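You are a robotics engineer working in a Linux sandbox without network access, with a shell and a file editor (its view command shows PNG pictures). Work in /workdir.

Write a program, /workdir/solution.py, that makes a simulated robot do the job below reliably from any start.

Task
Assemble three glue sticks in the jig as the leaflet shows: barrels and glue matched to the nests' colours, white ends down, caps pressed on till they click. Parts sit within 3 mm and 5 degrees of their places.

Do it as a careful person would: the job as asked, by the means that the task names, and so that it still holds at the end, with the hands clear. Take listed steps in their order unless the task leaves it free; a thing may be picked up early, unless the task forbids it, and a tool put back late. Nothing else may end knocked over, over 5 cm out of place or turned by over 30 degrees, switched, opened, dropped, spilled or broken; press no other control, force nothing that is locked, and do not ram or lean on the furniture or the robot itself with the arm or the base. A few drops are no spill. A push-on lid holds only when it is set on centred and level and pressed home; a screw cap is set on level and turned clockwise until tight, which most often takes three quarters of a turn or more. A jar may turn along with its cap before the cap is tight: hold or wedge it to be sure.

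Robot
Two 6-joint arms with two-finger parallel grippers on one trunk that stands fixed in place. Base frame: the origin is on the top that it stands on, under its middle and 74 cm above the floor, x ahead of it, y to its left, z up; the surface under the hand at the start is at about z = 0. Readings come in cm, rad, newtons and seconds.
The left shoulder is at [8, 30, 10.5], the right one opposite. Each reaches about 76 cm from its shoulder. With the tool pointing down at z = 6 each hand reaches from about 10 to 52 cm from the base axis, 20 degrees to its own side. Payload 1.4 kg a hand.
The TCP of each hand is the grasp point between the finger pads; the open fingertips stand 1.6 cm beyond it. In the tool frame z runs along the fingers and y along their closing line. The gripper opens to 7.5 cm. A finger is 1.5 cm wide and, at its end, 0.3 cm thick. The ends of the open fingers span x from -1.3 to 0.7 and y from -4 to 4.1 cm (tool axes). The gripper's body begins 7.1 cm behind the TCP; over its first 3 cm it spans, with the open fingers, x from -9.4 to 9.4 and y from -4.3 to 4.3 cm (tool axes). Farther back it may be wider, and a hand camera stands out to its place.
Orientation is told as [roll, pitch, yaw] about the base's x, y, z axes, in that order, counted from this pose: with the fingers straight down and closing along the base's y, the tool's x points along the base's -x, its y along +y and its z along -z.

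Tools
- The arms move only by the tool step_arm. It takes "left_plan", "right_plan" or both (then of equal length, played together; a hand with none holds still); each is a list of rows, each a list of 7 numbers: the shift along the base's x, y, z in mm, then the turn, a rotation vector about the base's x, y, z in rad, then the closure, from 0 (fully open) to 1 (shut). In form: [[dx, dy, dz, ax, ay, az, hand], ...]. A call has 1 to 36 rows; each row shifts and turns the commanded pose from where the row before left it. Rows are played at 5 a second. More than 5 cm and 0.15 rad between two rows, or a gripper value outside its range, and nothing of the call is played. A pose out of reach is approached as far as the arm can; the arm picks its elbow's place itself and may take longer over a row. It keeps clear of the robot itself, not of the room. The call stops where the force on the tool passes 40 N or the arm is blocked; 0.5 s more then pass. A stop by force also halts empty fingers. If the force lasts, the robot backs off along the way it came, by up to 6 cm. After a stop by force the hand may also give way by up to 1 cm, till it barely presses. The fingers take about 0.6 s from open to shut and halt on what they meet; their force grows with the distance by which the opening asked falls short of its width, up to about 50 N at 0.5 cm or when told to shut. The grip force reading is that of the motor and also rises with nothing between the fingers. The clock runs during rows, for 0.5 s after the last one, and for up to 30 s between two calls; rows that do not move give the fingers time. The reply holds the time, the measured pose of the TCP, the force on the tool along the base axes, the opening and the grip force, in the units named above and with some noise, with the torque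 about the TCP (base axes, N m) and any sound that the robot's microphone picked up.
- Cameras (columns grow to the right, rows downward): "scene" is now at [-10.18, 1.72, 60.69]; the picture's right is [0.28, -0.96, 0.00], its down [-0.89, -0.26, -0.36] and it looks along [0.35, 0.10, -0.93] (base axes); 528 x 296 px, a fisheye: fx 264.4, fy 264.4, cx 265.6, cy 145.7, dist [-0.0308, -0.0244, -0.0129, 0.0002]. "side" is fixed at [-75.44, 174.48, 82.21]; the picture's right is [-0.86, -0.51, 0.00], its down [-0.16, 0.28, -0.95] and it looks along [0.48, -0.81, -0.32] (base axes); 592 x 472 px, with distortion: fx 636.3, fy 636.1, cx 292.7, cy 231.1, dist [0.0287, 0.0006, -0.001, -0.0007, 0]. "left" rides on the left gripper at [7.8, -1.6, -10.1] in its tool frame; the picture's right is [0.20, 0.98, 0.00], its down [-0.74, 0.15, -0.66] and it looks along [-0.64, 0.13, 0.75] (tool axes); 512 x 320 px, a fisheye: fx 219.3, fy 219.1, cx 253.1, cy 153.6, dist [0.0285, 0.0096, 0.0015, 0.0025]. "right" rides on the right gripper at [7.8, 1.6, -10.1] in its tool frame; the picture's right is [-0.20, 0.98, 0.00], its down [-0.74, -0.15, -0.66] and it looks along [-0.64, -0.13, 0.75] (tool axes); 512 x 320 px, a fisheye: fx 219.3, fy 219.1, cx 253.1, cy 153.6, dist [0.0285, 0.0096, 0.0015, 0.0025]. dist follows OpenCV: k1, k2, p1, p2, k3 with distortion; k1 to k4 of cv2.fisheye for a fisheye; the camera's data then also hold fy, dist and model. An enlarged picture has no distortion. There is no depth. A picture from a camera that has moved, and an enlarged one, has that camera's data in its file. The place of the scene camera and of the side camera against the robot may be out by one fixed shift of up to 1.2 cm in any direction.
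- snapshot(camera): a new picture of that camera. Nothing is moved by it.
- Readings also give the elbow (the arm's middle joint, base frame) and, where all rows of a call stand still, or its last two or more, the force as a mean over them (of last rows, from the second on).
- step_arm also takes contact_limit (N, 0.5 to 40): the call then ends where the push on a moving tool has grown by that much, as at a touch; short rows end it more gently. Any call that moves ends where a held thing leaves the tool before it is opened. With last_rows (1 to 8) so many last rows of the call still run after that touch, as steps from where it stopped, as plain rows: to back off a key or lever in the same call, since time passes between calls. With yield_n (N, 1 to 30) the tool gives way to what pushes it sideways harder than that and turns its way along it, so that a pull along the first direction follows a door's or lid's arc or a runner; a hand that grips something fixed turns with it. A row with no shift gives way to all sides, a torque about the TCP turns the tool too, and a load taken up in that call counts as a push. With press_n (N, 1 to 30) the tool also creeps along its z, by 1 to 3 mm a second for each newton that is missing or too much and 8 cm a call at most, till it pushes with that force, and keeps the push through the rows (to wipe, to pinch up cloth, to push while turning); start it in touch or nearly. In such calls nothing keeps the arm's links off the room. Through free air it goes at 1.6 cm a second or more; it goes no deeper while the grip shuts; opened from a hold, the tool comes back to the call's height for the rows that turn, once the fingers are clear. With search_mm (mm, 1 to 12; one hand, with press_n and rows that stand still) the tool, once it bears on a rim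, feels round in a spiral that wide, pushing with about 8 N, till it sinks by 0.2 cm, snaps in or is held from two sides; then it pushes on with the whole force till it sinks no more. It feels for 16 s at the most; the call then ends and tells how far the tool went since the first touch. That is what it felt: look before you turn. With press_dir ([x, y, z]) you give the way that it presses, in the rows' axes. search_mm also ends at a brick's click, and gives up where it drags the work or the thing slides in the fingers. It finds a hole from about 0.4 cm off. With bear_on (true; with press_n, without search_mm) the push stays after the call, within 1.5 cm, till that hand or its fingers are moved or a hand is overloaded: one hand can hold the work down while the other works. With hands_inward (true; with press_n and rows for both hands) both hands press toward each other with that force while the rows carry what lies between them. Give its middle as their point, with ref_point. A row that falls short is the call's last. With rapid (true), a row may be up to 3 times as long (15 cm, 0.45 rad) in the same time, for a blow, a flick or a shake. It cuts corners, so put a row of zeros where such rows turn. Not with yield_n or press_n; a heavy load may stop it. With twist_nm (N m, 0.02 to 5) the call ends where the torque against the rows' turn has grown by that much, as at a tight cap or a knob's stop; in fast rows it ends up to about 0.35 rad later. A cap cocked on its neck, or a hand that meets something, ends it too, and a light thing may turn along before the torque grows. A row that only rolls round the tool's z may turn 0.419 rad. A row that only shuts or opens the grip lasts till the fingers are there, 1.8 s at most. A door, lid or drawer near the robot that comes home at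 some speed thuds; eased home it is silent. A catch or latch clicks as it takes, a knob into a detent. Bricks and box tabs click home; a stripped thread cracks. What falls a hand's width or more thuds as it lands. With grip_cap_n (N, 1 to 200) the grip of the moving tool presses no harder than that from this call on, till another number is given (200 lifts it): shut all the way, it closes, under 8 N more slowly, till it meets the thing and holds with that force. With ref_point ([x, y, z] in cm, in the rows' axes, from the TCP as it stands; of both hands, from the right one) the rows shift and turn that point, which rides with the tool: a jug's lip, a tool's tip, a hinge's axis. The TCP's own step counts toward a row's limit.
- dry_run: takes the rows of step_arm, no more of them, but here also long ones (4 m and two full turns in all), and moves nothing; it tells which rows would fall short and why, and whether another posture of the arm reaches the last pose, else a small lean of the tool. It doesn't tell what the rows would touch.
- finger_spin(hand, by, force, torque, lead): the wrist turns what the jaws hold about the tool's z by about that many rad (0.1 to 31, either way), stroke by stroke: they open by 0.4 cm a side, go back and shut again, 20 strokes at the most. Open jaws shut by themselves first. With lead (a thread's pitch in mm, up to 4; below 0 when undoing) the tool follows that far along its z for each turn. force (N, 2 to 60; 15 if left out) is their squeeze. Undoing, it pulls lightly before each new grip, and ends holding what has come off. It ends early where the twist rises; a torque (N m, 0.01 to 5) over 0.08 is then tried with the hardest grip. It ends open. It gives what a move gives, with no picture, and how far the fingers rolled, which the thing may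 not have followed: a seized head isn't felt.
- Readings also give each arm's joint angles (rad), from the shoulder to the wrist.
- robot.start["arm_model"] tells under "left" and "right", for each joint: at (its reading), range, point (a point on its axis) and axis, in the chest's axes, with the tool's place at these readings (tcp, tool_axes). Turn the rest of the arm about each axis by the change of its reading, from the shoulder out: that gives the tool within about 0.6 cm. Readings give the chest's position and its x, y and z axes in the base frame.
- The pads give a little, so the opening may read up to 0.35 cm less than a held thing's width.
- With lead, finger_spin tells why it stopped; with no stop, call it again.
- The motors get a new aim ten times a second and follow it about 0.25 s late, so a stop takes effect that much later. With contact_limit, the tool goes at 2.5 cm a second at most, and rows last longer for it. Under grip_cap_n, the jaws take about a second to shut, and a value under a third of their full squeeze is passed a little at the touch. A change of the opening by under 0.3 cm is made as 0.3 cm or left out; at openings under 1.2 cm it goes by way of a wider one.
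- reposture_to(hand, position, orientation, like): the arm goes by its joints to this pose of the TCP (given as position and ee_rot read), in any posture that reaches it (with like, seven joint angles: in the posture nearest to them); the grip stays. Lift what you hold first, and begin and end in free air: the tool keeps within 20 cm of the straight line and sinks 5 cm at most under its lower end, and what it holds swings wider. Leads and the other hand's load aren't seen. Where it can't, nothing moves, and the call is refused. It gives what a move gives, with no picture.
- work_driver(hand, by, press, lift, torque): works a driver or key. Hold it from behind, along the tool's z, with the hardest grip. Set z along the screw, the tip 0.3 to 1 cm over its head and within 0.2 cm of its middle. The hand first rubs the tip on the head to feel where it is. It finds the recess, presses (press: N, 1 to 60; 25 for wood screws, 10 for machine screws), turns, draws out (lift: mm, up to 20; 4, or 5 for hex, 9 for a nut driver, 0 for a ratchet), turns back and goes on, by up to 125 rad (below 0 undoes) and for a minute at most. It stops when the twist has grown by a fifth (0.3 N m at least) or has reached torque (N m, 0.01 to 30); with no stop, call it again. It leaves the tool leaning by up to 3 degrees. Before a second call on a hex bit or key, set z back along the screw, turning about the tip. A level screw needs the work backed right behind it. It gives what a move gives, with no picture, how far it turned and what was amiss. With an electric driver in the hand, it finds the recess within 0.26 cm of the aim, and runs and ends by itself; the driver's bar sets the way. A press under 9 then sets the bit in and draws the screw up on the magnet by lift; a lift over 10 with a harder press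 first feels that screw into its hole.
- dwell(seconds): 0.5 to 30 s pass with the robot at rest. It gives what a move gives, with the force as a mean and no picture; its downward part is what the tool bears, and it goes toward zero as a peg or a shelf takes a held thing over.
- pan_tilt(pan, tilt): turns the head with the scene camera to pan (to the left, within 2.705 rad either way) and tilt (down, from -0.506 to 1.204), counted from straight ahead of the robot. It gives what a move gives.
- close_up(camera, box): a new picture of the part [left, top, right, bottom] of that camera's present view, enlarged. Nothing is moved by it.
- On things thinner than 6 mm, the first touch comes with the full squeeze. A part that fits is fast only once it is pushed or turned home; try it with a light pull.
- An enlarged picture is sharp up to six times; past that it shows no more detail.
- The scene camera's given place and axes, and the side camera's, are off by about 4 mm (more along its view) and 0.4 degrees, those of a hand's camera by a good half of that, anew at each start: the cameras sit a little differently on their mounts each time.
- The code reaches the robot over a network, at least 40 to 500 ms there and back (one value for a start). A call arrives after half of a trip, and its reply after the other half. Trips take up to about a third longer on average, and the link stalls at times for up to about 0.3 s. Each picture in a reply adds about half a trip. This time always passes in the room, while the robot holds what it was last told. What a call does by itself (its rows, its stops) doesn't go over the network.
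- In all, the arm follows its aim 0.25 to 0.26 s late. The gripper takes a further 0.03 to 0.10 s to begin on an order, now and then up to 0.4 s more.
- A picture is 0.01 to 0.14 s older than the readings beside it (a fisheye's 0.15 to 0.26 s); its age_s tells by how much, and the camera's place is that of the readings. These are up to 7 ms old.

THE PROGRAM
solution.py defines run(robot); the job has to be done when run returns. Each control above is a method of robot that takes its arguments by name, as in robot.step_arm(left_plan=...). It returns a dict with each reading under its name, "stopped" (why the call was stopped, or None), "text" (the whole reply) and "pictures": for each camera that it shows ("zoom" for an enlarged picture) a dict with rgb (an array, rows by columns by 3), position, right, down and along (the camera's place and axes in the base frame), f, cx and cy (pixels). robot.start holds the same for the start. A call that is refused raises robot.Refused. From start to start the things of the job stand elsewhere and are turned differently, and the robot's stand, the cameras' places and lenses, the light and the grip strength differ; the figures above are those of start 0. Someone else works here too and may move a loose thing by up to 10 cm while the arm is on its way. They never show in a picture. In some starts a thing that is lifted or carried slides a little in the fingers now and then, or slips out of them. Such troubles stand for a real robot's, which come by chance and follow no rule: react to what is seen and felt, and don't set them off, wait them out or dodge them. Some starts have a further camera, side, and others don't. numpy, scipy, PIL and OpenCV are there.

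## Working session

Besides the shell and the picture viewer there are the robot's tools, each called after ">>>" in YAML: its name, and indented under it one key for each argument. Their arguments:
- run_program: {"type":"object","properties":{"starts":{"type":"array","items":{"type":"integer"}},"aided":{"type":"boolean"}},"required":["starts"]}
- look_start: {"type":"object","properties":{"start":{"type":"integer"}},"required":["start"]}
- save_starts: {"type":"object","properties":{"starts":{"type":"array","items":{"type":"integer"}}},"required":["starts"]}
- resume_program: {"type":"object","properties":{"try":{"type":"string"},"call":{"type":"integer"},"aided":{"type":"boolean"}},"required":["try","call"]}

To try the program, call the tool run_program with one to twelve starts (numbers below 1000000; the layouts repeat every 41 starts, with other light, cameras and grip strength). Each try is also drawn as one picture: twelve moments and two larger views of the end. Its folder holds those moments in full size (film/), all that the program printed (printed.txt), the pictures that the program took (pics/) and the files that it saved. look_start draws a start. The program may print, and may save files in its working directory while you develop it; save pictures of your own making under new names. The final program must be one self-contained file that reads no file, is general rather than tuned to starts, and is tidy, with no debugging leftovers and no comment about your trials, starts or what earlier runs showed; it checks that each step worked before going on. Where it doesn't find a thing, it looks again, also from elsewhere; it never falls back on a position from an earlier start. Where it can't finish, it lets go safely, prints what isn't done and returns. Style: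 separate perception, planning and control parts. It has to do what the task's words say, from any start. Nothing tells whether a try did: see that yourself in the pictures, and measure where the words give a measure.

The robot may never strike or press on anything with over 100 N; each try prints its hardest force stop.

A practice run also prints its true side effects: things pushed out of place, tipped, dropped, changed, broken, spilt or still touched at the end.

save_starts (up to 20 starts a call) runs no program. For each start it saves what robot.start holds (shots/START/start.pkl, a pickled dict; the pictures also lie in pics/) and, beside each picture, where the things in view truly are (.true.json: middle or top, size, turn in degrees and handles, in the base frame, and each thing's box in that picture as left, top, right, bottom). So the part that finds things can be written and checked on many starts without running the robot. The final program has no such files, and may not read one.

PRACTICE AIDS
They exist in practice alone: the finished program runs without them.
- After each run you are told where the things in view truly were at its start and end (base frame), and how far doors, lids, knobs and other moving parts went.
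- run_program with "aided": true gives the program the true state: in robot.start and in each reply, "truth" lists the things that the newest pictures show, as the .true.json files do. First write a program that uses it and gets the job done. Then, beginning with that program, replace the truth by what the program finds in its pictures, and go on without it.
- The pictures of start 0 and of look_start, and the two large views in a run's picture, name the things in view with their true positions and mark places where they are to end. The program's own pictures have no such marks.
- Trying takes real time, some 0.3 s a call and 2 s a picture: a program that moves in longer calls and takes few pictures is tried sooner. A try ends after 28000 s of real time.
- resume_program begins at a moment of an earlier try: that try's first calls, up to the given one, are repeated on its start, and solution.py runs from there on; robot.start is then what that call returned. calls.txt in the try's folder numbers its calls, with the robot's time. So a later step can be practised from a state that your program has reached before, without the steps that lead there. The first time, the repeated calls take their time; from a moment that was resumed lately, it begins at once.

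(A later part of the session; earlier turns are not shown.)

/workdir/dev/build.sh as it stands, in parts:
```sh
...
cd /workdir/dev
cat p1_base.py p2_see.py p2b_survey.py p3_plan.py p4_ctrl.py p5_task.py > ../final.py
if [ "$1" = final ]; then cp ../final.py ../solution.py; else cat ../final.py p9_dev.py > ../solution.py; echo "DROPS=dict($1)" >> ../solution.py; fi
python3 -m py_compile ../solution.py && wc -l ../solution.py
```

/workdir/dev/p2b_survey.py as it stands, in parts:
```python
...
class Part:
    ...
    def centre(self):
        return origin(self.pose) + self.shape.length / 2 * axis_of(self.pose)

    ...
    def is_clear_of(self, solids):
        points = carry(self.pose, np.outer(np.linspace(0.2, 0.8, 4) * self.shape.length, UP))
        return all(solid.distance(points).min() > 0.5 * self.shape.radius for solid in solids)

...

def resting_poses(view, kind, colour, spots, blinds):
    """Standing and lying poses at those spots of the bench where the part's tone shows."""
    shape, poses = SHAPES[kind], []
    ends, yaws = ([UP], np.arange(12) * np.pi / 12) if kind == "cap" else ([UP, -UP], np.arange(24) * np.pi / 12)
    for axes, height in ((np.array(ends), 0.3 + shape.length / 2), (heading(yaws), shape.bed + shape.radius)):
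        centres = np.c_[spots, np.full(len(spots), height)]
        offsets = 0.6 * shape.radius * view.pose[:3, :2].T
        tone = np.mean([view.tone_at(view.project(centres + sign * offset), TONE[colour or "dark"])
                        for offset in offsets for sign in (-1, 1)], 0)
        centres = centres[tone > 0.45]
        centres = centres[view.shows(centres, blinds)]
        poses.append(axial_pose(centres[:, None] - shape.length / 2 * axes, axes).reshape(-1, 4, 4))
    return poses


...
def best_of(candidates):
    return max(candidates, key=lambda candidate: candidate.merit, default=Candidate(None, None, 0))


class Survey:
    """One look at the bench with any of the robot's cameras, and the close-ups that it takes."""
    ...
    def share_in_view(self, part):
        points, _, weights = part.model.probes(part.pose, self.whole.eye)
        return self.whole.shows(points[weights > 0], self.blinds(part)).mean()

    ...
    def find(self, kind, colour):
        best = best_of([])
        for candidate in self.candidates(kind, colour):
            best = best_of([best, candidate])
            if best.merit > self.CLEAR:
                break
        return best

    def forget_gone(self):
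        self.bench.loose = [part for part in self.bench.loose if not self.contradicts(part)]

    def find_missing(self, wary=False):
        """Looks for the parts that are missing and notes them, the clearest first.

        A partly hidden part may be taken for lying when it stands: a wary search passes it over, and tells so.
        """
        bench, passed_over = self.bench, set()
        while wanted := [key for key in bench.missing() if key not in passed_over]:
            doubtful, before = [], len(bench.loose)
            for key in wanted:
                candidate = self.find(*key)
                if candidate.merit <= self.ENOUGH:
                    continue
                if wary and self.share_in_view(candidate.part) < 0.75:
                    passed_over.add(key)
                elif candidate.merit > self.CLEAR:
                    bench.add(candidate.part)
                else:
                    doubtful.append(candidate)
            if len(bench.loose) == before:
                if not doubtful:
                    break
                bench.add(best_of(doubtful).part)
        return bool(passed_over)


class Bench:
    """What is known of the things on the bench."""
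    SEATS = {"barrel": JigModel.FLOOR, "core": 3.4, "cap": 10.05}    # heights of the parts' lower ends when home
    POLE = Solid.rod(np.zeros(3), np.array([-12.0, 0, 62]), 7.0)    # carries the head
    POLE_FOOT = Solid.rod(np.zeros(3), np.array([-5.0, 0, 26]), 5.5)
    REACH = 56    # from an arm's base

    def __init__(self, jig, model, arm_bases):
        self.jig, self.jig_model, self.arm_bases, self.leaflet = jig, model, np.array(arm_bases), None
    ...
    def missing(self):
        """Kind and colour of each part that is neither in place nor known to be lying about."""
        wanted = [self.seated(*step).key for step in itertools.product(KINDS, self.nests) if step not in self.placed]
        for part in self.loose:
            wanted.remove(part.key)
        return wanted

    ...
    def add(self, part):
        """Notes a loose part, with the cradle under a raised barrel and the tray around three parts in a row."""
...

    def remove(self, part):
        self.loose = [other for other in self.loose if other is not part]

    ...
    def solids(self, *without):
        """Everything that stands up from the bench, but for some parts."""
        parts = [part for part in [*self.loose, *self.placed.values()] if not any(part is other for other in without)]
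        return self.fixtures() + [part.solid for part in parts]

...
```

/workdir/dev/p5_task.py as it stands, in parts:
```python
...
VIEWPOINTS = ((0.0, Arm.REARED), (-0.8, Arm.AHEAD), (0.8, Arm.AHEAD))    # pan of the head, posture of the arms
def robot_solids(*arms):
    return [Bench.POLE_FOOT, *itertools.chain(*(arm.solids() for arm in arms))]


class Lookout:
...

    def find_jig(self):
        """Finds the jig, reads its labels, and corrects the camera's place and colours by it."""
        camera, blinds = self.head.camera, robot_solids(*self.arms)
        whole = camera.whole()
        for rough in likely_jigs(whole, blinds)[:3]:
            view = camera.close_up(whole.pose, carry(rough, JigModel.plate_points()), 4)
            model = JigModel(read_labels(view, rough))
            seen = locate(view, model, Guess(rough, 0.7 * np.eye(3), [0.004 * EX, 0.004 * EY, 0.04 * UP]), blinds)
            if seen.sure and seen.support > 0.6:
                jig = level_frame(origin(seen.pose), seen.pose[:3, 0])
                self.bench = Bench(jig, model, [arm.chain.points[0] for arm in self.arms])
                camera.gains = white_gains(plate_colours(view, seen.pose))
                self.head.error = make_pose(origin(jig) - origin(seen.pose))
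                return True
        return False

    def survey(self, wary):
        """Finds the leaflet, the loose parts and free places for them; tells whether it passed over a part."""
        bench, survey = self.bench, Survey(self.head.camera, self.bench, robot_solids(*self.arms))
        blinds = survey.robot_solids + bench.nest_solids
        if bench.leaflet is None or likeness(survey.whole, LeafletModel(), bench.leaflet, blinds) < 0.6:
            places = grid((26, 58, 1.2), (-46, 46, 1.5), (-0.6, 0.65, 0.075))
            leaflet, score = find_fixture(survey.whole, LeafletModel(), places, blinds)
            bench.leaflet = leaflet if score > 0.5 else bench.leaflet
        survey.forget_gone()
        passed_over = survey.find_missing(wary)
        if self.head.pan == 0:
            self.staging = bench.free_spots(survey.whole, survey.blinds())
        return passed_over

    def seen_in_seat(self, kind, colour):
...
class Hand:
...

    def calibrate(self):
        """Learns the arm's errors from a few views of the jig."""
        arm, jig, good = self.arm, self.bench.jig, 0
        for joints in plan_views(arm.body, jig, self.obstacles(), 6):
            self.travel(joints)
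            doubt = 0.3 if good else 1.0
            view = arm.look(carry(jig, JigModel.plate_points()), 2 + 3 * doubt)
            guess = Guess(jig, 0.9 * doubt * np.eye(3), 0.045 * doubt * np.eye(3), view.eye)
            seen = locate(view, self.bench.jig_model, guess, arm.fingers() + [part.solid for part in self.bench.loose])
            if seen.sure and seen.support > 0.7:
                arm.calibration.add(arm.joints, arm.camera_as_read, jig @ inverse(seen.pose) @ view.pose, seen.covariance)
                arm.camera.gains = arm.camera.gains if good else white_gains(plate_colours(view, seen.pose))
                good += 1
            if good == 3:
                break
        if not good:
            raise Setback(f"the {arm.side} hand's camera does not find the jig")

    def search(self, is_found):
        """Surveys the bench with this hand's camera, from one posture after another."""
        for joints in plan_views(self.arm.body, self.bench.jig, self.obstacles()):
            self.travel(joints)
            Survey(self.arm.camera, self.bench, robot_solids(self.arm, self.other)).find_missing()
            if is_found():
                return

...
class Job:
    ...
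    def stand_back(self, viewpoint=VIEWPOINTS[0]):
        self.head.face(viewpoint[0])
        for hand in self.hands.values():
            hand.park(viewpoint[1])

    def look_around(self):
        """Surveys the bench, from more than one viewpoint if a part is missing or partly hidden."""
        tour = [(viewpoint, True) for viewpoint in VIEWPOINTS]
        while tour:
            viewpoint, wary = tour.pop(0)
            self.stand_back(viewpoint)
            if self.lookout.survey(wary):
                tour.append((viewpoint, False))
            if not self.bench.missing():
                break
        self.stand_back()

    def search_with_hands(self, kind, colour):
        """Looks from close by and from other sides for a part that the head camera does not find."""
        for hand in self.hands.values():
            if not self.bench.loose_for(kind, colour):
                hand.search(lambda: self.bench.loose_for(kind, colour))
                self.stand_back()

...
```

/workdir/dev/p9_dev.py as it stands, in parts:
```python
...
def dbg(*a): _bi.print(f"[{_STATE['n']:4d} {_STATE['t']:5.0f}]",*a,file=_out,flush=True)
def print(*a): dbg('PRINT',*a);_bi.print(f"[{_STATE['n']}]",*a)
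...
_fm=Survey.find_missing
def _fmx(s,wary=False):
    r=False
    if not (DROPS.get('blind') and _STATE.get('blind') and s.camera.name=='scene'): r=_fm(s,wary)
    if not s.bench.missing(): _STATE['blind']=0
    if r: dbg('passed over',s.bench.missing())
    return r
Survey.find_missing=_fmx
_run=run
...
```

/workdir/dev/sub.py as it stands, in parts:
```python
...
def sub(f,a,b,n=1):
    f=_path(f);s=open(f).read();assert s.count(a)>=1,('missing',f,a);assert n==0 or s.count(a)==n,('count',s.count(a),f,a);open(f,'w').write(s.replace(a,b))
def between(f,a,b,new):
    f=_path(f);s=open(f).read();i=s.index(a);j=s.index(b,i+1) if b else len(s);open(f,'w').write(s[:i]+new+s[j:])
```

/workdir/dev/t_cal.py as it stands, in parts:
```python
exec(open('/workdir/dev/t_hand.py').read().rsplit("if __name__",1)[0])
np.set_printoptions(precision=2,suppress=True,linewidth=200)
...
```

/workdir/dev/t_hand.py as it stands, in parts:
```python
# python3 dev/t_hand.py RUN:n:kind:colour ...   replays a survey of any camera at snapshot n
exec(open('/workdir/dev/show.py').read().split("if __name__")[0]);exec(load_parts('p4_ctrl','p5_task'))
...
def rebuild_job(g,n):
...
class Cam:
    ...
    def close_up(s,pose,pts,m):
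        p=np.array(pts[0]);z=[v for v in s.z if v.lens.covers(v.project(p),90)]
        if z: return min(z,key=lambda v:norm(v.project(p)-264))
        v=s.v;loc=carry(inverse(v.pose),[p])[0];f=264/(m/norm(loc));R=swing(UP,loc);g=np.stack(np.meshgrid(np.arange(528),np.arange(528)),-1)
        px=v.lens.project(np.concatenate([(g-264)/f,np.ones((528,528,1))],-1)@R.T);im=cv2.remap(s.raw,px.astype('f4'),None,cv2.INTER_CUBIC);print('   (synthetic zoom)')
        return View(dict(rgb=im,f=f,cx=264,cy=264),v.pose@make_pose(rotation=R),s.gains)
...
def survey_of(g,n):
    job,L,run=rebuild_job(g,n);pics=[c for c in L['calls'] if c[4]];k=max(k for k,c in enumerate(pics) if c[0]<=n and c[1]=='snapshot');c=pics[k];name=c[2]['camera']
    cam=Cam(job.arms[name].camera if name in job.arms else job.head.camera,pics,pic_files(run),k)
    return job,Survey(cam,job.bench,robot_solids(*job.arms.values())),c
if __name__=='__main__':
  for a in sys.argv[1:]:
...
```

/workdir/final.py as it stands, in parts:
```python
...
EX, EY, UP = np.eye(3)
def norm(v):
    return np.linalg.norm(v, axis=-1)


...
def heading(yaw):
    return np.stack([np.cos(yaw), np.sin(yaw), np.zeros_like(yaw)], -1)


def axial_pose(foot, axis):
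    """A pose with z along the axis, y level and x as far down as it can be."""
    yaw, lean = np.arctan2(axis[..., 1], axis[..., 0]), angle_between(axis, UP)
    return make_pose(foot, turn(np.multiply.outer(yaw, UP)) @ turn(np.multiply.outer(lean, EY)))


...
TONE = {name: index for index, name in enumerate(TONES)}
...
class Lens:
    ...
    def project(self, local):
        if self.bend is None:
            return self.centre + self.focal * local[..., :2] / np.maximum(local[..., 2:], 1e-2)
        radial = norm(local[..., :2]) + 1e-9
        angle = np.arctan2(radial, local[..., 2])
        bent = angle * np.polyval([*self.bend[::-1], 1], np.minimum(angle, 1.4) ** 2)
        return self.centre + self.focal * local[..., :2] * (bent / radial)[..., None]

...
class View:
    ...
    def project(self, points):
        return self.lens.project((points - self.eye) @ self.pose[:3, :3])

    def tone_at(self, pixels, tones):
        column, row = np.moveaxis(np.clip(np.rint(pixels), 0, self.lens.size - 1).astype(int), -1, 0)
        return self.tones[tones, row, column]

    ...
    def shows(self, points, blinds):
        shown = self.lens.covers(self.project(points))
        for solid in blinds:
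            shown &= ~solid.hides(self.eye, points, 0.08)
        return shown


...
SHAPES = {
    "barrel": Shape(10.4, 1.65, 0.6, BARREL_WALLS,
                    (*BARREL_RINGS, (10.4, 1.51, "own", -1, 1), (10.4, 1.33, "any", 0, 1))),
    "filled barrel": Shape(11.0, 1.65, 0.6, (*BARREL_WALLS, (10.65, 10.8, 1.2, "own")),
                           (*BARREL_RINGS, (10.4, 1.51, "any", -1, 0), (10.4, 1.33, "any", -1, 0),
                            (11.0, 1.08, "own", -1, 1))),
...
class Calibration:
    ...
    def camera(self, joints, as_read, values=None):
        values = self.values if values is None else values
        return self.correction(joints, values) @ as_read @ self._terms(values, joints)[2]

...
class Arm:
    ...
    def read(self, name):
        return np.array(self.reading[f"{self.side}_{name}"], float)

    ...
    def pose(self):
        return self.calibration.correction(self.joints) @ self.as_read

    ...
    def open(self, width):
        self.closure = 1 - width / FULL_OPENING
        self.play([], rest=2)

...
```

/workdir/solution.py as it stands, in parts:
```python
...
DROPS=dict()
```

View /workdir/view/m.png

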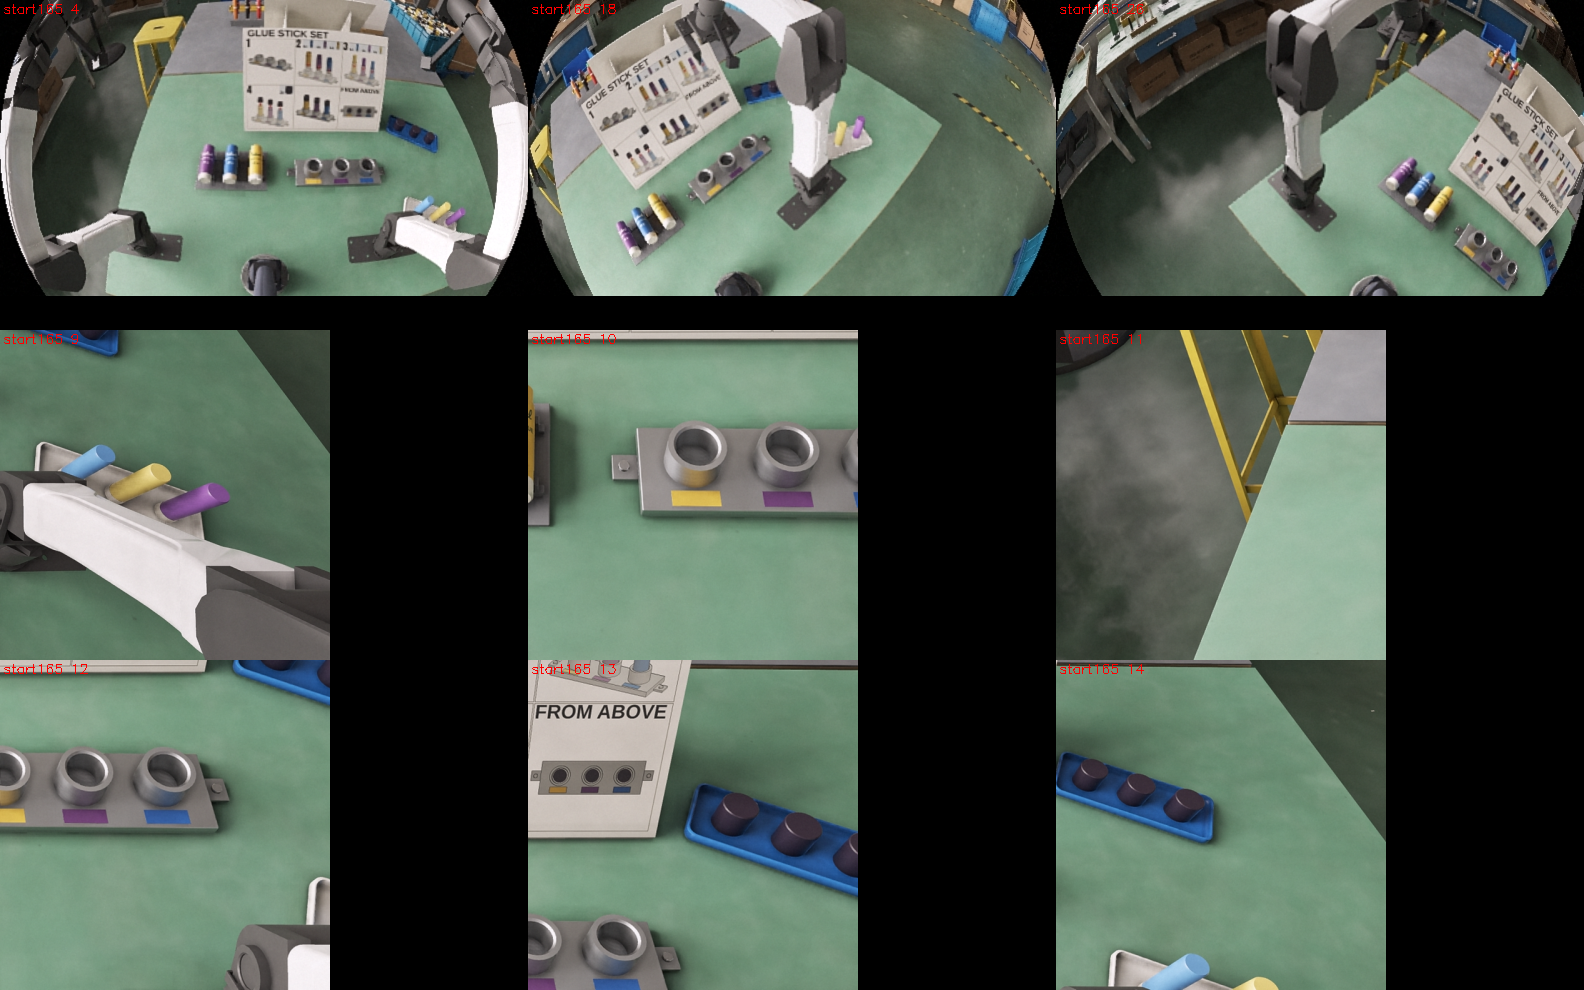

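```bash
cd /workdir; rm -rf /tmp/dev_bak9; cp -r dev /tmp/dev_bak9; python3 - <<'E'
exec(open('/workdir/dev/sub.py').read())
sub('p2b_survey.py','''def resting_poses(view, kind, colour, spots, blinds):
    """Standing and lying poses at those spots of the bench where the part's tone shows."""
    shape, poses = SHAPES[kind], []
    ends, yaws = ([UP], np.arange(12) * np.pi / 12) if kind == "cap" else ([UP, -UP], np.arange(24) * np.pi / 12)
    for axes, height in ((np.array(ends), 0.3 + shape.length / 2), (heading(yaws), shape.bed + shape.radius)):
        centres = np.c_[spots, np.full(len(spots), height)]
        offsets = 0.6 * shape.radius * view.pose[:3, :2].T
        tone = np.mean([view.tone_at(view.project(centres + sign * offset), TONE[colour or "dark"])
                        for offset in offsets for sign in (-1, 1)], 0)
        centres = centres[tone > 0.45]
        centres = centres[view.shows(centres, blinds)]
        poses.append(axial_pose(centres[:, None] - shape.length / 2 * axes, axes).reshape(-1, 4, 4))
    return poses
''','''def shows_tone(view, points, radius, tone, blinds):
    """Which of the points are in view and have a tone around them."""
    offsets = radius * np.vstack([view.pose[:3, :2].T, -view.pose[:3, :2].T])
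    shown = view.tone_at(view.project(points[:, None] + offsets), tone).mean(1) > 0.45
    shown[shown] = view.shows(points[shown], blinds)
    return shown


def resting_poses(view, kind, colour, spots, blinds):
    """Standing and lying poses at those spots of the bench where the part's middle or top shows its tone."""
    shape, tone, poses = SHAPES[kind], TONE[colour or "dark"], []
    ends, yaws = ([UP], np.arange(12) * np.pi / 12) if kind == "cap" else ([UP, -UP], np.arange(24) * np.pi / 12)
    standing = np.array(ends), 0.3 + shape.length / 2, (0, 0.35 * shape.length)
    lying = heading(yaws), shape.bed + shape.radius, (0,)
    for axes, height, rises in (standing, lying):
        centres = np.c_[spots, np.full(len(spots), height)]
        shown = [shows_tone(view, centres + rise * UP, 0.6 * shape.radius, tone, blinds) for rise in rises]
        centres = centres[np.any(shown, 0)]
        poses.append(axial_pose(centres[:, None] - shape.length / 2 * axes, axes).reshape(-1, 4, 4))
    return poses
''')
E
cat dev/sub.py; V=1 python3 dev/t_hand.py 030_start165:6:core:blue 030_start165:6:core:yellow 030_start165:6:core:purple 030_start165:18:core:yellow 030_start165:18:core:blue 2>&1 | cut -c1-200
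```

```text
def _path(f): return '/workdir/dev/'+f+('' if f.endswith('.py') else '.py')
def sub(f,a,b,n=1):
    f=_path(f);s=open(f).read();assert s.count(a)>=1,('missing',f,a);assert n==0 or s.count(a)==n,('count',s.count(a),f,a);open(f,'w').write(s.replace(a,b))
def between(f,a,b,new):
    f=_path(f);s=open(f).read();i=s.index(a);j=s.index(b,i+1) if b else len(s);open(f,'w').write(s[:i]+new+s[j:])
030_start165:6:core:blue [([14.0, -41.3, 4.8], 0, -113.0)]
  hidden by [13] eye [-7.96 -0.01 61.49]
  rough [array([28.8,  8.8,  1.5]), array([ 12.8, -40.8,   4.7]), array([ 41.6, -39.2,   1.5]), array([ 45.6, -40. ,   1.5]), array([ 23.2, -26.4,   1.5]), array([26.4, 10.4,  1.5]), array([25.6,  9.6
   fit [28.54  9.63  1.55] axis [ 1.   -0.02  0.06] like 0.64 sup 0.54 n 96
   fit [26.57  8.49  4.71] axis [ 0.01 -0.01  1.  ] like 0.42 sup 0.33 n 59
   fit [26.55  8.63  1.6 ] axis [ 1.   -0.03  0.02] like 0.53 sup 0.39 n 69
   fit [31.16  8.52  4.72] axis [ 0.01  0.01 -1.  ] like 0.32 sup 0.26 n 46
   fit [ 12.88 -41.27   4.65] axis [-0. -0.  1.] like 0.61 sup 0.90 n 63
   fit [ 36.76 -56.96   1.53] axis [-0.9   0.44 -0.02] like 0.58 sup 0.59 n 54
   fit [ 36.04 -50.03   1.5 ] axis [-0.56 -0.83 -0.02] like 0.40 sup 0.31 n 26
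   fit [ 14.49 -44.29   4.76] axis [-0. -0.  1.] like 0.44 sup 0.28 n 32
  -> 1.21 (array([ 12.88, -41.27,   4.65]), array([-0., -0.,  1.]))
030_start165:6:core:yellow [([11.7, -46.8, 4.8], 0, -113.0)]
  hidden by [13] eye [-7.96 -0.01 61.49]
  rough [array([ 48. , -12. ,   1.5]), array([27.2,  1.6,  1.5]), array([ 24. , -12. ,   1.5]), array([ 52. , -13.6,   1.5]), array([ 10.4, -46.4,   4.7]), array([26.4,  1.6,  4.7]), array([28. ,  4. 
   (synthetic zoom)
   fit [ 48.4  -12.38   1.62] axis [ 0.99 -0.13 -0.01] like 0.63 sup 0.17 n 30
   fit [ 51.9  -12.91   1.46] axis [-0.98  0.18  0.08] like 0.60 sup 0.21 n 37
   fit [ 47.66 -11.96   4.71] axis [-0.    0.01  1.  ] like 0.50 sup 0.13 n 23
   fit [ 44.9  -11.75   4.69] axis [-0. -0.  1.] like 0.47 sup 0.08 n 14
   fit [28.46  1.98  1.49] axis [ 1.   -0.01  0.03] like 0.80 sup 0.54 n 97
   fit [26.11  1.89  4.58] axis [-0. -0.  1.] like 0.69 sup 0.45 n 80
   fit [46.31  1.78  1.47] axis [0.99 0.15 0.01] like 0.54 sup 0.24 n 30
   fit [43.97  1.45  4.7 ] axis [0. 0. 1.] like 0.49 sup 0.13 n 12
   fit [ 24.05 -13.49   1.54] axis [ 0.08  1.   -0.  ] like 0.45 sup 0.17 n 27
   fit [ 24.46 -12.44   4.76] axis [-0. -0. -1.] like 0.50 sup 0.20 n 36
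   fit [ 23.24 -10.97   1.55] axis [-0.28  0.96 -0.  ] like 0.42 sup 0.10 n 16
   fit [ 10.51 -46.77   4.64] axis [-0. -0.  1.] like 0.61 sup 0.89 n 62
   fit [ 12.8  -49.4    1.46] axis [ 0.05 -1.   -0.  ] like 0.62 sup 0.42 n 25
   fit [ 11.39 -48.86   4.52] axis [-0.  0.  1.] like 0.52 sup 0.36 n 34
   fit [ 12.63 -51.95   1.52] axis [ 0.33 -0.94  0.  ] like 0.42 sup 0.34 n 26
  -> 1.19 (array([ 10.51, -46.77,   4.64]), array([-0., -0.,  1.]))
030_start165:6:core:purple [([9.4, -52.3, 4.8], 0, -113.0)]
  hidden by [13] eye [-7.96 -0.01 61.49]
  rough [array([31.2, 15.2,  1.5]), array([27.2, 15.2,  1.5]), array([31.2, 15.2,  4.7]), array([28. , 16. ,  4.7]), array([  8.8, -54.4,   4.7]), array([ 23.2, -19.2,   1.5]), array([ 10.4, -57.6,   
   fit [28.39 15.25  1.52] axis [ 1.   -0.02  0.02] like 0.67 sup 0.41 n 73
   fit [25.21 15.11  1.51] axis [0.99 0.08 0.08] like 0.47 sup 0.33 n 58
   fit [25.94 15.19  4.66] axis [-0.   -0.01  1.  ] like 0.40 sup 0.29 n 52
   fit [31.91 15.13  4.75] axis [ 0.    0.01 -1.  ] like 0.35 sup 0.20 n 35
   fit [  8.89 -54.54   4.7 ] axis [-0. -0. -1.] like 0.37 sup 1.00 n 19
   fit [  9.89 -57.54   1.5 ] axis [ 0.31 -0.95  0.  ] like 0.41 sup 1.00 n 21
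   fit [  8.   -51.85   4.78] axis [ 0. -0.  1.] like 0.32 sup 0.80 n 20
   fit [ 24.11 -18.88   1.49] axis [ 0.12  0.99 -0.03] like 0.41 sup 0.18 n 29
   fit [ 21.94 -19.29   4.68] axis [ 0.  0. -1.] like 0.24 sup 0.17 n 30
   fit [  8.89 -54.54   4.7 ] axis [-0. -0. -1.] like 0.37 sup 1.00 n 19
   fit [  9.89 -57.54   1.5 ] axis [ 0.32 -0.95  0.  ] like 0.41 sup 1.00 n 21
   fit [  9.89 -57.52   2.57] axis [ 0.31 -0.92 -0.26] like 0.20 sup 0.60 n 30
   fit [  9.89 -57.54   2.59] axis [ 0.31 -0.92  0.25] like 0.32 sup 1.00 n 17
   fit [  7.99 -51.85   4.79] axis [ 0.01 -0.    1.  ] like 0.32 sup 0.80 n 20
   fit [28.32 15.23  1.63] axis [ 1.   -0.03  0.05] like 0.65 sup 0.42 n 75
   fit [28.14 14.99  2.66] axis [ 0.98  0.02 -0.17] like 0.46 sup 0.51 n 90
   fit [28.38 14.97  2.84] axis [ 0.91 -0.11  0.41] like 0.69 sup 0.46 n 81
   fit [25.91 15.23  1.94] axis [ 0.96 -0.1   0.26] like 0.60 sup 0.35 n 63
   fit [25.83 15.    2.91] axis [ 1.   -0.03 -0.02] like 0.58 sup 0.42 n 74
   fit [25.41 14.98  2.6 ] axis [ 0.92 -0.    0.4 ] like 0.56 sup 0.40 n 61
  -> 0.64 (array([28.14, 14.99,  2.66]), array([ 0.98,  0.02, -0.17]))
030_start165:18:core:yellow [([11.7, -46.8, 4.8], 0, -113.0)]
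  hidden by [13] eye [-10.39  -5.75  61.49]
  rough [array([ 12. , -48. ,   1.5]), array([58.4, 42.4,  1.5]), array([28.8,  2.4,  1.5]), array([58.4, 40.8,  4.7]), array([ 12.8, -51.2,   1.5]), array([ 10.4, -47.2,   4.7]), array([27.2,  1.6,  
   fit [ 12.33 -48.46   1.54] axis [ 0.44 -0.9   0.03] like 0.71 sup 0.63 n 54
   fit [  9.89 -46.39   4.66] axis [-0.  0.  1.] like 0.55 sup 0.14 n 18
   fit [ 12.52 -51.1    1.53] axis [ 0.89 -0.46  0.01] like 0.51 sup 0.23 n 30
   fit [ 12.49 -48.8    4.66] axis [ 0.  0. -1.] like 0.47 sup 0.39 n 33
   (synthetic zoom)
   fit [59.62 42.02  1.54] axis [0.86 0.5  0.05] like 0.62 sup 0.21 n 38
   fit [58.59 40.87  4.65] axis [-0.  0.  1.] like 0.49 sup 0.21 n 38
   fit [56.87 39.6   4.97] axis [0. 0. 1.] like 0.42 sup 0.19 n 33
   fit [57.61 40.95  1.65] axis [ 0.88  0.48 -0.03] like 0.55 sup 0.16 n 29
   fit [29.31  2.62  1.49] axis [ 1.   -0.02  0.03] like 0.66 sup 0.57 n 102
   fit [26.84  5.79  1.44] axis [ 0.43 -0.9  -0.01] like 0.45 sup 0.33 n 50
   fit [26.99  2.46  4.71] axis [0. 0. 1.] like 0.41 sup 0.34 n 61
   fit [31.66  2.49  4.75] axis [-0.  0. -1.] like 0.41 sup 0.28 n 49
   (synthetic zoom)
   fit [29.23  2.6   1.53] axis [ 1.   -0.02  0.  ] like 0.57 sup 0.46 n 81
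   fit [27.79  1.97  4.71] axis [-0.01  0.    1.  ] like 0.48 sup 0.35 n 63
   fit [32.14  2.6   1.5 ] axis [-1.   -0.    0.01] like 0.48 sup 0.37 n 65
   fit [32.71  2.46  4.76] axis [-0.01  0.   -1.  ] like 0.42 sup 0.13 n 24
   fit [ 12.32 -48.45   1.55] axis [ 0.45 -0.89  0.04] like 0.71 sup 0.63 n 54
   fit [ 12.27 -48.36   2.55] axis [ 0.44 -0.88 -0.19] like 0.65 sup 0.70 n 60
   fit [ 12.01 -47.83   2.04] axis [ 0.44 -0.88  0.16] like 0.75 sup 0.55 n 47
   fit [29.32  2.62  1.46] axis [ 1.   -0.02  0.05] like 0.65 sup 0.56 n 99
   fit [29.09  2.5   2.44] axis [ 0.99  0.01 -0.15] like 0.49 sup 0.59 n 105
   fit [29.52  2.45  2.74] axis [ 0.93 -0.06  0.36] like 0.73 sup 0.56 n 99
   fit [29.29  2.6   1.46] axis [ 1.   -0.02  0.01] like 0.57 sup 0.46 n 82
   fit [29.37  2.43  2.85] axis [ 0.96 -0.04  0.28] like 0.66 sup 0.42 n 74
   fit [29.47  2.44  2.74] axis [ 0.95 -0.05  0.31] like 0.66 sup 0.39 n 70
   fit [ 12.26 -48.33   4.3 ] axis [-0.15  0.3  -0.94] like 0.59 sup 0.45 n 38
   fit [32.15  2.6   1.47] axis [-1.   -0.    0.01] like 0.47 sup 0.38 n 67
   fit [31.78  2.6   2.36] axis [-1.   -0.03 -0.06] like 0.48 sup 0.33 n 58
   fit [32.11  2.41  2.62] axis [-0.95 -0.02  0.31] like 0.36 sup 0.34 n 61
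  -> 0.92 (array([ 12.27, -48.36,   2.55]), array([ 0.44, -0.88, -0.19]))
030_start165:18:core:blue [([14.0, -41.3, 4.8], 0, -113.0)]
  hidden by [13] eye [-10.39  -5.75  61.49]
  rough [array([ 39.2, -45.6,   1.5]), array([28.8,  8. ,  1.5]), array([27.2, 11.2,  1.5]), array([ 24. , -26.4,   1.5]), array([29.6, 10.4,  1.5]), array([ 43.2, -40. ,   4.7]), array([28.8, 11.2,  
   fit [ 39.   -46.3    1.57] axis [0.42 0.91 0.02] like 0.64 sup 0.36 n 58
   fit [ 45.58 -41.39   1.5 ] axis [-0.89  0.45 -0.  ] like 0.52 sup 0.34 n 60
   fit [ 43.22 -39.81   4.68] axis [ 0.   -0.01 -1.  ] like 0.50 sup 0.31 n 55
   fit [ 40.33 -44.68   4.81] axis [-0.01 -0.   -1.  ] like 0.40 sup 0.34 n 60
   fit [29.51 10.33  1.52] axis [ 1. -0. -0.] like 0.65 sup 0.54 n 97
   fit [26.6  10.82  1.5 ] axis [ 0.88 -0.48  0.02] like 0.29 sup 0.37 n 66
   fit [26.5   8.94  4.66] axis [ 0.   -0.01  1.  ] like 0.38 sup 0.34 n 60
   fit [33.72  9.4   4.73] axis [ 0.  0. -1.] like 0.34 sup 0.17 n 30
   fit [ 23.43 -26.99   1.46] axis [-0.25 -0.97  0.  ] like 0.34 sup 0.12 n 21
   fit [ 24.21 -26.46   4.73] axis [-0. -0. -1.] like 0.40 sup 0.19 n 34
   fit [29.46 10.3   1.61] axis [ 1.    0.   -0.01] like 0.64 sup 0.57 n 101
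   fit [29.02 10.1   2.32] axis [ 1.    0.01 -0.04] like 0.64 sup 0.57 n 102
   fit [29.7   9.94  2.86] axis [ 0.92 -0.11  0.37] like 0.74 sup 0.55 n 98
   fit [ 38.98 -46.23   1.62] axis [0.4  0.92 0.04] like 0.64 sup 0.34 n 55
   fit [ 38.53 -45.94   2.15] axis [ 0.55  0.83 -0.13] like 0.64 sup 0.36 n 48
   fit [ 38.55 -46.03   2.08] axis [0.25 0.95 0.19] like 0.64 sup 0.31 n 51
   fit [ 45.35 -41.29   1.13] axis [-0.88  0.46  0.16] like 0.59 sup 0.43 n 76
   fit [ 45.58 -41.28   2.53] axis [-0.83  0.36 -0.43] like 0.42 sup 0.37 n 66
   fit [ 45.32 -41.2    2.07] axis [-0.75  0.5   0.43] like 0.56 sup 0.46 n 82
   fit [ 43.11 -39.83   4.55] axis [-0.09 -0.07 -0.99] like 0.58 sup 0.33 n 59
   fit [ 40.37 -44.71   4.81] axis [-0.03  0.   -1.  ] like 0.41 sup 0.32 n 57
  -> 0.82 (array([29.7 ,  9.94,  2.86]), array([ 0.92, -0.11,  0.37]))
```

```bash
cd /workdir; sed -n '/^class Body/,/^def plan_path/p' dev/p3_plan.py; sed -n '/^def plan_views/,$p' dev/p3_plan.py; cat dev/t_first.py | cut -c1-260
```

```text
class Body:
    """An arm's shape: balls for keeping clear of things, solids for what it hides and obstructs."""
    # Balls of one finger as (x, distance from its inner face, z, radius) in the tool frame.
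    FINGER = np.array([(0.3, 0.15, 1.3, 0.35), (-0.3, 0.15, 1.1, 0.35), (0.3, 0.4, 0.0, 0.5), (-1.3, 0.4, -0.1, 0.5),
                       (0.1, 0.7, -1.5, 0.8), (-2.2, 0.7, -1.5, 0.8), (-0.2, 1.2, -3.3, 1.3), (-3.6, 1.2, -3.5, 1.3),
                       (-0.7, 1.9, -5.5, 2.2), (-4.3, 1.9, -5.7, 2.2), (-7.9, 1.9, -6.2, 2.2)])
    HAND = np.array([(x, y, -7.6, 2.0) for x in (-8.2, -4.4, -0.4) for y in (-4.2, 0, 4.2)]
                    + [(-4.4, 0, -10, 3.8), (-4.4, 0, -13.5, 3.8), (-8, 0, -10, 2.5)])
    FINGER_CORNERS = np.array([(0.85, 0, 1.65), (0.85, 0.35, 1.65), (-0.4, 0, 1.65), (-0.4, 0.35, 1.65),
                               (0.9, 0, -6), (0.9, 3.4, -5.5), (0.9, 3.4, -6.5), (-8.5, 0, -6), (-8.5, 3.4, -6)])

    def __init__(self, calibration, camera_in_tool):
        self.calibration, self.camera_in_tool, chain = calibration, camera_in_tool, calibration.chain
        foot, shoulder, elbow, hinge, yaw_point, _ = chain.points
        housing = camera_in_tool[:3, 3] - 1.5 * axis_of(camera_in_tool)
        stalk = np.linspace((0, 0, -12.7), housing, 5)[:-1]
        self.hand = np.vstack([self.HAND, np.c_[stalk, np.full(4, 1.3)], [*housing, 2.2]])
        motor = chain.wrist + 1.65 * (yaw_point - chain.wrist)
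        self.limbs = [(1, shoulder, elbow, 5.0), (2, elbow, hinge, 5.5), (3, chain.wrist, motor, 5.0)]
        self.pedestal = Solid.rod(foot * [1, 1, 0], shoulder * UP + foot * [1, 1, 0] + 3 * UP, 6.0)
        self.mount = Solid.box(make_pose(foot * [1, 1, 0]), (-3.7, 3.7), (-10.1, 10.1), (0, 2.0))

    def fingers(self, tool, opening):
        return [Solid(carry(tool, (self.FINGER_CORNERS + opening / 2 * EY) * [1, side, 1])) for side in (-1, 1)]

    def solids(self, joints, opening):
        links = self.calibration.links(joints)
        tool = links[-1] @ self.calibration.chain.home_tool
        limbs = [Solid.rod(*carry(links[link], [start - 3 * unit(end - start), end + 3 * unit(end - start)]), radius)
                 for link, start, end, radius in self.limbs]
        return [*limbs, Solid.box(tool, (-9.5, 1), (-6.5, 6.5), (-9, -6)), *self.fingers(tool, opening),
                Solid.rod(*carry(tool, [(-4.4, 0, -8), (-4.4, 0, -17)]), 3.3),
                Solid.rod(*carry(tool, self.hand[[-5, -1], :3]), 1.4)]

    def clearance(self, joints, obstacles, openings, load=(), headroom=None):
        """The least distance of the arm from the bench, the obstacles and itself.

        `load` are held balls; `headroom` is kept free under them and under the fingers.
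        """
        links = self.calibration.links(joints)
        finger = np.vstack([self.FINGER + [0, opening / 2, 0, 0] for opening in np.atleast_1d(openings)])
        balls = np.vstack([self.hand, finger, finger * [1, -1, 1, 1], np.reshape(load, (-1, 4))])
        centres, radii = [carry(links[-1] @ self.calibration.chain.home_tool, balls[:, :3])], [balls[:, 3]]
        for link, start, end, radius in self.limbs:
            centres.append(carry(links[link], np.linspace(start, end, int(norm(end - start) / 6) + 2)[link == 1:]))
            radii.append(np.full(centres[-1].shape[-2], radius))
        shoulder, elbow = np.moveaxis(carry(links[1], self.limbs[0][1:3]), -2, 0)[..., None, :]
        outer, outer_radii = np.concatenate([centres[0], centres[3]], -2), np.concatenate([radii[0], radii[3]])
        share = np.clip(np.sum((outer - shoulder) * unit(elbow - shoulder), -1) / norm(elbow - shoulder), 0, 1)
        own = np.minimum(norm(outer - shoulder - share[..., None] * (elbow - shoulder)) - self.limbs[0][3],
                         np.minimum(self.pedestal.distance(outer), self.mount.distance(outer))) - outer_radii
        if headroom is not None:
            centres.append(centres[0][..., len(self.hand):, :] - np.multiply.outer(headroom, UP)[..., None, :])
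            radii.append(radii[0][len(self.hand):])
        centres, radii = np.concatenate(centres, -2), np.concatenate(radii)
        gaps = centres[..., 2] - radii
        for solid in obstacles:
            near = ((centres > solid.low - 9) & (centres < solid.high + 9)).all(-1)
            gaps[near] = np.minimum(gaps[near], solid.distance(centres[near]) - np.broadcast_to(radii, near.shape)[near])
        return np.minimum(gaps.min(-1), own.min(-1))


def tool_rotation(azimuth, tilt):
    """Fingers leaning from straight down towards an azimuth, closing level, camera underneath."""
    return turn(np.multiply.outer(azimuth, UP)) @ turn(np.multiply.outer(tilt, -EY)) @ FINGERS_DOWN


def load_balls(shape, in_tool):
    levels = np.linspace(0.6 * shape.radius, shape.length - 0.6 * shape.radius, int(shape.length / 1.5) + 1)
    return np.c_[carry(in_tool, np.outer(levels, UP)), np.full(len(levels), 1.1 * shape.radius)]


def plan_path(body, start, goal, obstacles, opening, load, wanted, headroom, random):
def plan_views(body, jig, obstacles, count=3):
    """Postures, unlike each other, in which the hand camera sees the jig from its long side."""
    places = grid((-20, 1, 4), (-24, 25, 4), (17, 26, 4))
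    rotations = tool_rotation(*grid((-1.2, 1.3, 0.3), (0.15, 1.0, 0.2)).T)
    poses = make_pose(carry(jig, places)[:, None], rotations).reshape(-1, 4, 4)
    sight = carry(inverse(poses @ body.camera_in_tool), [origin(jig)])[:, 0]
    along_jig = np.abs(unit(origin(poses @ body.camera_in_tool) - origin(jig)) @ jig[:3, 1])
    framed = (angle_between(sight, np.array([0, -0.27, 1])) < 0.22) & (norm(sight) < 36) & (along_jig < 0.62)
    joints, along_jig = body.calibration.joints_for(poses[framed]), along_jig[framed]
    usable = (body.calibration.chain.margin(joints) > 0.2) & (body.clearance(joints, obstacles, FULL_OPENING) > 4)
    joints, merit, views = joints[usable], -along_jig[usable], []
    while len(views) < min(count, len(joints)):
        views.append(joints[merit.argmax()])
        merit = norm(joints[:, None] - views).min(1) - 0.7 * along_jig[usable]
    return views


# merit and hidden share of the parts accepted in the first survey of each logged try
exec(open('/workdir/dev/show.py').read().split("if __name__")[0])
import re
rows=[]
for run in sorted(sum((glob.glob(f'/workdir/runs/{g}_start*') for g in sys.argv[1:]),[])):
    if not os.path.exists(run+'/log.pkl'): continue
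    L=pickle.load(open(run+'/log.pkl','rb'));line=next(l for l in open(run+'/out.txt') if '] survey' in l);n=int(line[1:5])
    F=[f for f in L['fits'] if f['who']=='examine' and f['pic'][0]<=n and Sighting(**f['result']).sure];found=re.findall(r'(?:(yellow|purple|blue) )?(barrel|core|cap) \[(.*?)\]',line)
    if len(found)<9: print(run[-12:],'only',len(found))
    for colour,kind,c in found:
        c=np.array(c.split(),float);P=[(f,Part(kind,colour or None,f['result']['pose'])) for f in F if f['key']==(kind,colour or None)]
        if not P: continue
        f,p=min(P,key=lambda x:norm(x[1].centre-c));S=Sighting(**f['result']);eye=origin(f['pose'])
        bl=[]
        for a,b in f['blinds']: s=Solid.__new__(Solid);s.normals,s.offsets=a,b;bl.append(s)
        pts,_,w=p.model.probes(p.pose,eye);hid=np.zeros((w>0).sum(),bool)
        for s in bl: hid|=s.hides(eye,pts[w>0],0.08)
        T=[t for t in f['truth'] or [] if t['name'].endswith(kind) and t['name'].startswith(colour)];e=min([norm(np.array(t['centre'])-c) for t in T] or [-1])
        rows.append((run[-12:],kind,round(S.merit,2),round(hid.mean(),2),round(e,1),p.upright))
for kind in KINDS:
    R=[r for r in rows if r[1]==kind];print(kind,len(R),'merit',np.percentile([r[2] for r in R],[0,3,10,25,50]).round(2),'hidden',np.percentile([r[3] for r in R],[50,75,90,97,100]).round(2))
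for r in rows:
    if r[2]<1.12 or r[3]>0.2 or r[4]>2.2: print(*r)
```

```bash
cd /workdir; python3 - <<'E'
exec(open('/workdir/dev/sub.py').read())
between('p2b_survey.py','    def find_missing(self, wary=False):','class Bench:','''    def find_missing(self):
        """Notes the missing parts that are seen clearly; returns the doubtful sightings of the others."""
        bench, doubtful = self.bench, []
        while wanted := bench.missing():
            found, before = [], len(bench.loose)
            for key in wanted:
                candidate = self.find(*key)
                if candidate.merit > self.CLEAR and self.share_in_view(candidate.part) > 0.75:
                    bench.add(candidate.part)
                elif candidate.merit > self.ENOUGH:
                    found.append(candidate)
            if len(bench.loose) == before:
                if not found:
                    break
                doubtful.append(best_of(found))
                bench.loose.append(doubtful[-1].part)    # for now, so that the search moves on to other things
        for candidate in doubtful:
            bench.remove(candidate.part)
        return doubtful


''')
sub('p2b_survey.py','''    def remove(self, part):
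''','''    def settle_for(self, candidates):
        """Takes the best of some doubtful sightings for the parts that are still missing."""
        for part in (candidate.part for candidate in sorted(candidates, key=lambda candidate: -candidate.merit)):
            if part.key in self.missing() and part.is_clear_of(self.solids()):
                self.add(part)

    def remove(self, part):
''')
sub('p5_task.py','''    def survey(self, wary):
        """Finds the leaflet, the loose parts and free places for them; tells whether it passed over a part."""''','''    def survey(self):
        """Finds the leaflet, the loose parts and free places for them; returns the doubtful sightings."""''')
sub('p5_task.py','''        passed_over = survey.find_missing(wary)
''','''        doubtful = survey.find_missing()
''')
sub('p5_task.py','''        return passed_over
''','''        return doubtful
''')
sub('p5_task.py','''            Survey(self.arm.camera, self.bench, robot_solids(self.arm, self.other)).find_missing()
''','''            survey = Survey(self.arm.camera, self.bench, robot_solids(self.arm, self.other))
            self.bench.settle_for(survey.find_missing())
''')
between('p5_task.py','    def look_around(self):','    def search_with_hands','''    def look_around(self):
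        """Surveys the bench, from more than one viewpoint if a part is not seen clearly."""
        doubtful = []
        for viewpoint in VIEWPOINTS:
            self.stand_back(viewpoint)
            doubtful += self.lookout.survey()
            if not self.bench.missing():
                break
        self.bench.settle_for(doubtful)
        self.stand_back()

''')
between('p9_dev.py','def _fmx(s,wary=False):','Survey.find_missing=_fmx','''def _fmx(s):
    r=[]
    if not (DROPS.get('blind') and _STATE.get('blind') and s.camera.name=='scene'): r=_fm(s)
    if not s.bench.missing(): _STATE['blind']=0
    if r: dbg('doubtful','; '.join(f'{c.part} {c.part.centre.round(1)} {c.merit:.2f}' for c in r))
    return r
''')
E
cat > dev/t_reg.py <<'E'
# replays the first look_around's views of logged tries with the present survey code
src=open('/workdir/dev/t_hand.py').read().split("if __name__=='__main__'")[0].replace(";print('   (synthetic zoom)')",'');exec(src)
locate=_loc
import time
def one(g):
    run='/workdir/runs/'+g;L=pickle.load(open(run+'/log.pkl','rb'))
    cal=next(f['pic'][0] for f in L['fits'] if f['who']=='calibrate');jn=[f['pic'][0] for f in L['fits'] if f['who']=='find_jig'][-1]
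    snaps=[c[0] for c in L['calls'] if c[1]=='snapshot' and jn<c[0]<cal][:3];T=L['start'].get('truth');bench=None;D=[];t0=time.time();used=0
    for c in L['calls']:
        if c[0]<=cal and c[3].get('truth'): T=list({t['name']+str(np.round(t['centre'],0)):t for t in (T or [])+c[3]['truth'] if 'centre' in t}.values())
    ends=[int(l[1:5]) for l in open(run+'/out.txt') if '] survey' in l]
    for n in snaps:
        job,sv,c=survey_of(g,n)
        if bench is None:
            bench=job.bench;bench.leaflet=rebuild_job(g,ends[0])[0].bench.leaflet
        sv.bench=bench;sv.forget_gone();D+=sv.find_missing();used+=1
        if not bench.missing(): break
    nd=len(bench.missing());bench.settle_for(D);out=[]
    for p in bench.loose:
        c=[t for t in T or [] if t['name'].endswith(p.kind) and t['name'].startswith(p.colour or '')]
        e=min([norm(np.array(t['centre'])-p.centre) for t in c] or [-1])
        if e>1.8: out.append(f'WRONG {p} {p.centre.round(1)} e {e:.1f}')
    print(g,'views',used,'of',len(snaps),'unclear',nd,'missing',bench.missing(),f'{time.time()-t0:.0f}s',*out,'|','; '.join(f'{c.part} {c.part.centre.round(1)} {c.merit:.2f}' for c in D),flush=True)
for pat in sys.argv[1:]:
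    for run in sorted(glob.glob('/workdir/runs/'+pat)):
        if os.path.exists(run+'/log.pkl'): one(os.path.basename(run))
E
ls runs | cut -c1-3 | uniq -c | tail -12 | tr '\n' ' '; (python3 dev/t_reg.py '030_*' > /tmp/r1.txt 2>&1 &) ; python3 dev/t_reg.py '029_*' > /tmp/r2.txt 2>&1; sleep 20; cat /tmp/r1.txt /tmp/r2.txt | cut -c1-330
```

```text
      6 016       4 017       3 021      10 022       8 023       8 024       2 025       3 026      12 027      10 028      10 029      10 030 030_start130 views 1 of 1 unclear 2 missing [] 71s | cap [ 29.3 -25.1   1.7] 1.10; purple barrel [29.2 44.7  2.3] 1.00
030_start157 views 3 of 3 unclear 2 missing [] 98s | yellow core [ 20.1 -45.8   4.8] 1.01; purple core [ 23.6 -50.8   4.7] 1.28
030_start162 views 3 of 3 unclear 4 missing [] 158s WRONG cap [28.6  6.7  1.6] e 50.7 | blue core [ 17.2 -41.1   4.7] 1.43; yellow core [ 19.3 -46.7   4.7] 1.31; purple core [ 21.4 -52.3   4.6] 1.32; cap [28.6  6.7  1.6] 1.09
030_start165 views 3 of 3 unclear 3 missing [('cap', None)] 186s WRONG cap [ 40.  -50.2   1.7] e 1.8 | blue core [ 12.9 -41.3   4.6] 1.21; yellow core [ 10.5 -46.8   4.6] 1.19; yellow core [ 12.3 -48.4   2.5] 0.92
030_start170 views 1 of 1 unclear 0 missing [] 25s | 
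029_start154 views 1 of 1 unclear 1 missing [] 43s | purple barrel [30.4 45.1  2.3] 0.98
029_start159 views 1 of 1 unclear 2 missing [] 59s | yellow barrel [28.6 22.4  2.4] 1.04; purple barrel [28.6 35.4  2.4] 1.02
029_start162 views 1 of 1 unclear 3 missing [] 75s | blue core [ 17.2 -41.1   4.7] 1.42; yellow core [ 19.3 -46.7   4.7] 1.35; purple core [ 21.4 -52.3   4.6] 1.37
029_start163 views 1 of 1 unclear 1 missing [] 42s | purple barrel [29.4 45.6  2.4] 1.05
029_start164 views 1 of 1 unclear 0 missing [] 27s | 
029_start165 views 1 of 1 unclear 3 missing [('core', 'purple')] 52s | blue core [ 12.9 -41.3   4.6] 1.21; yellow core [ 10.5 -46.8   4.6] 1.21
029_start166 views 1 of 1 unclear 0 missing [] 29s | 
029_start167 views 1 of 1 unclear 2 missing [] 66s | yellow barrel [29.8 42.4  2.4] 1.07; purple barrel [29.9 55.6  2.3] 1.01
029_start168 views 1 of 1 unclear 2 missing [] 44s | yellow core [ 16.6 -52.5   4.7] 1.31; purple core [ 18.4 -58.3   4.6] 1.28
029_start169 views 1 of 1 unclear 3 missing [] 109s | blue core [ 26.6 -22.4   4.7] 1.08; blue barrel [29.3 29.4  2.5] 1.05; purple barrel [29.4 35.9  2.4] 1.01
```

```bash
cd /workdir; pgrep -af t_reg; cat /tmp/r1.txt | cut -c1-300; grep -n "def settle_for\|def find_missing\|def look_around" dev/p*.py
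```

```text
030_start130 views 1 of 1 unclear 2 missing [] 71s | cap [ 29.3 -25.1   1.7] 1.10; purple barrel [29.2 44.7  2.3] 1.00
030_start157 views 3 of 3 unclear 2 missing [] 98s | yellow core [ 20.1 -45.8   4.8] 1.01; purple core [ 23.6 -50.8   4.7] 1.28
030_start162 views 3 of 3 unclear 4 missing [] 158s WRONG cap [28.6  6.7  1.6] e 50.7 | blue core [ 17.2 -41.1   4.7] 1.43; yellow core [ 19.3 -46.7   4.7] 1.31; purple core [ 21.4 -52.3   4.6] 1.32; cap [28.6  6.7  1.6] 1.09
030_start165 views 3 of 3 unclear 3 missing [('cap', None)] 186s WRONG cap [ 40.  -50.2   1.7] e 1.8 | blue core [ 12.9 -41.3   4.6] 1.21; yellow core [ 10.5 -46.8   4.6] 1.19; yellow core [ 12.3 -48.4   2.5] 0.92
030_start170 views 1 of 1 unclear 0 missing [] 25s | 
030_start171 views 1 of 1 unclear 1 missing [] 48s | cap [ 28.5 -23.8   1.7] 1.11
030_start172 views 3 of 3 unclear 0 missing [] 59s | purple barrel [28.6 35.3  2.2] 1.07
030_start173 views 1 of 1 unclear 1 missing [] 40s | yellow barrel [29.4 18.1  2.6] 1.02
030_start174 views 1 of 1 unclear 0 missing [] 25s | 
dev/p2b_survey.py:247:    def find_missing(self):
dev/p2b_survey.py:343:    def settle_for(self, candidates):
dev/p5_task.py:392:    def look_around(self):
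```

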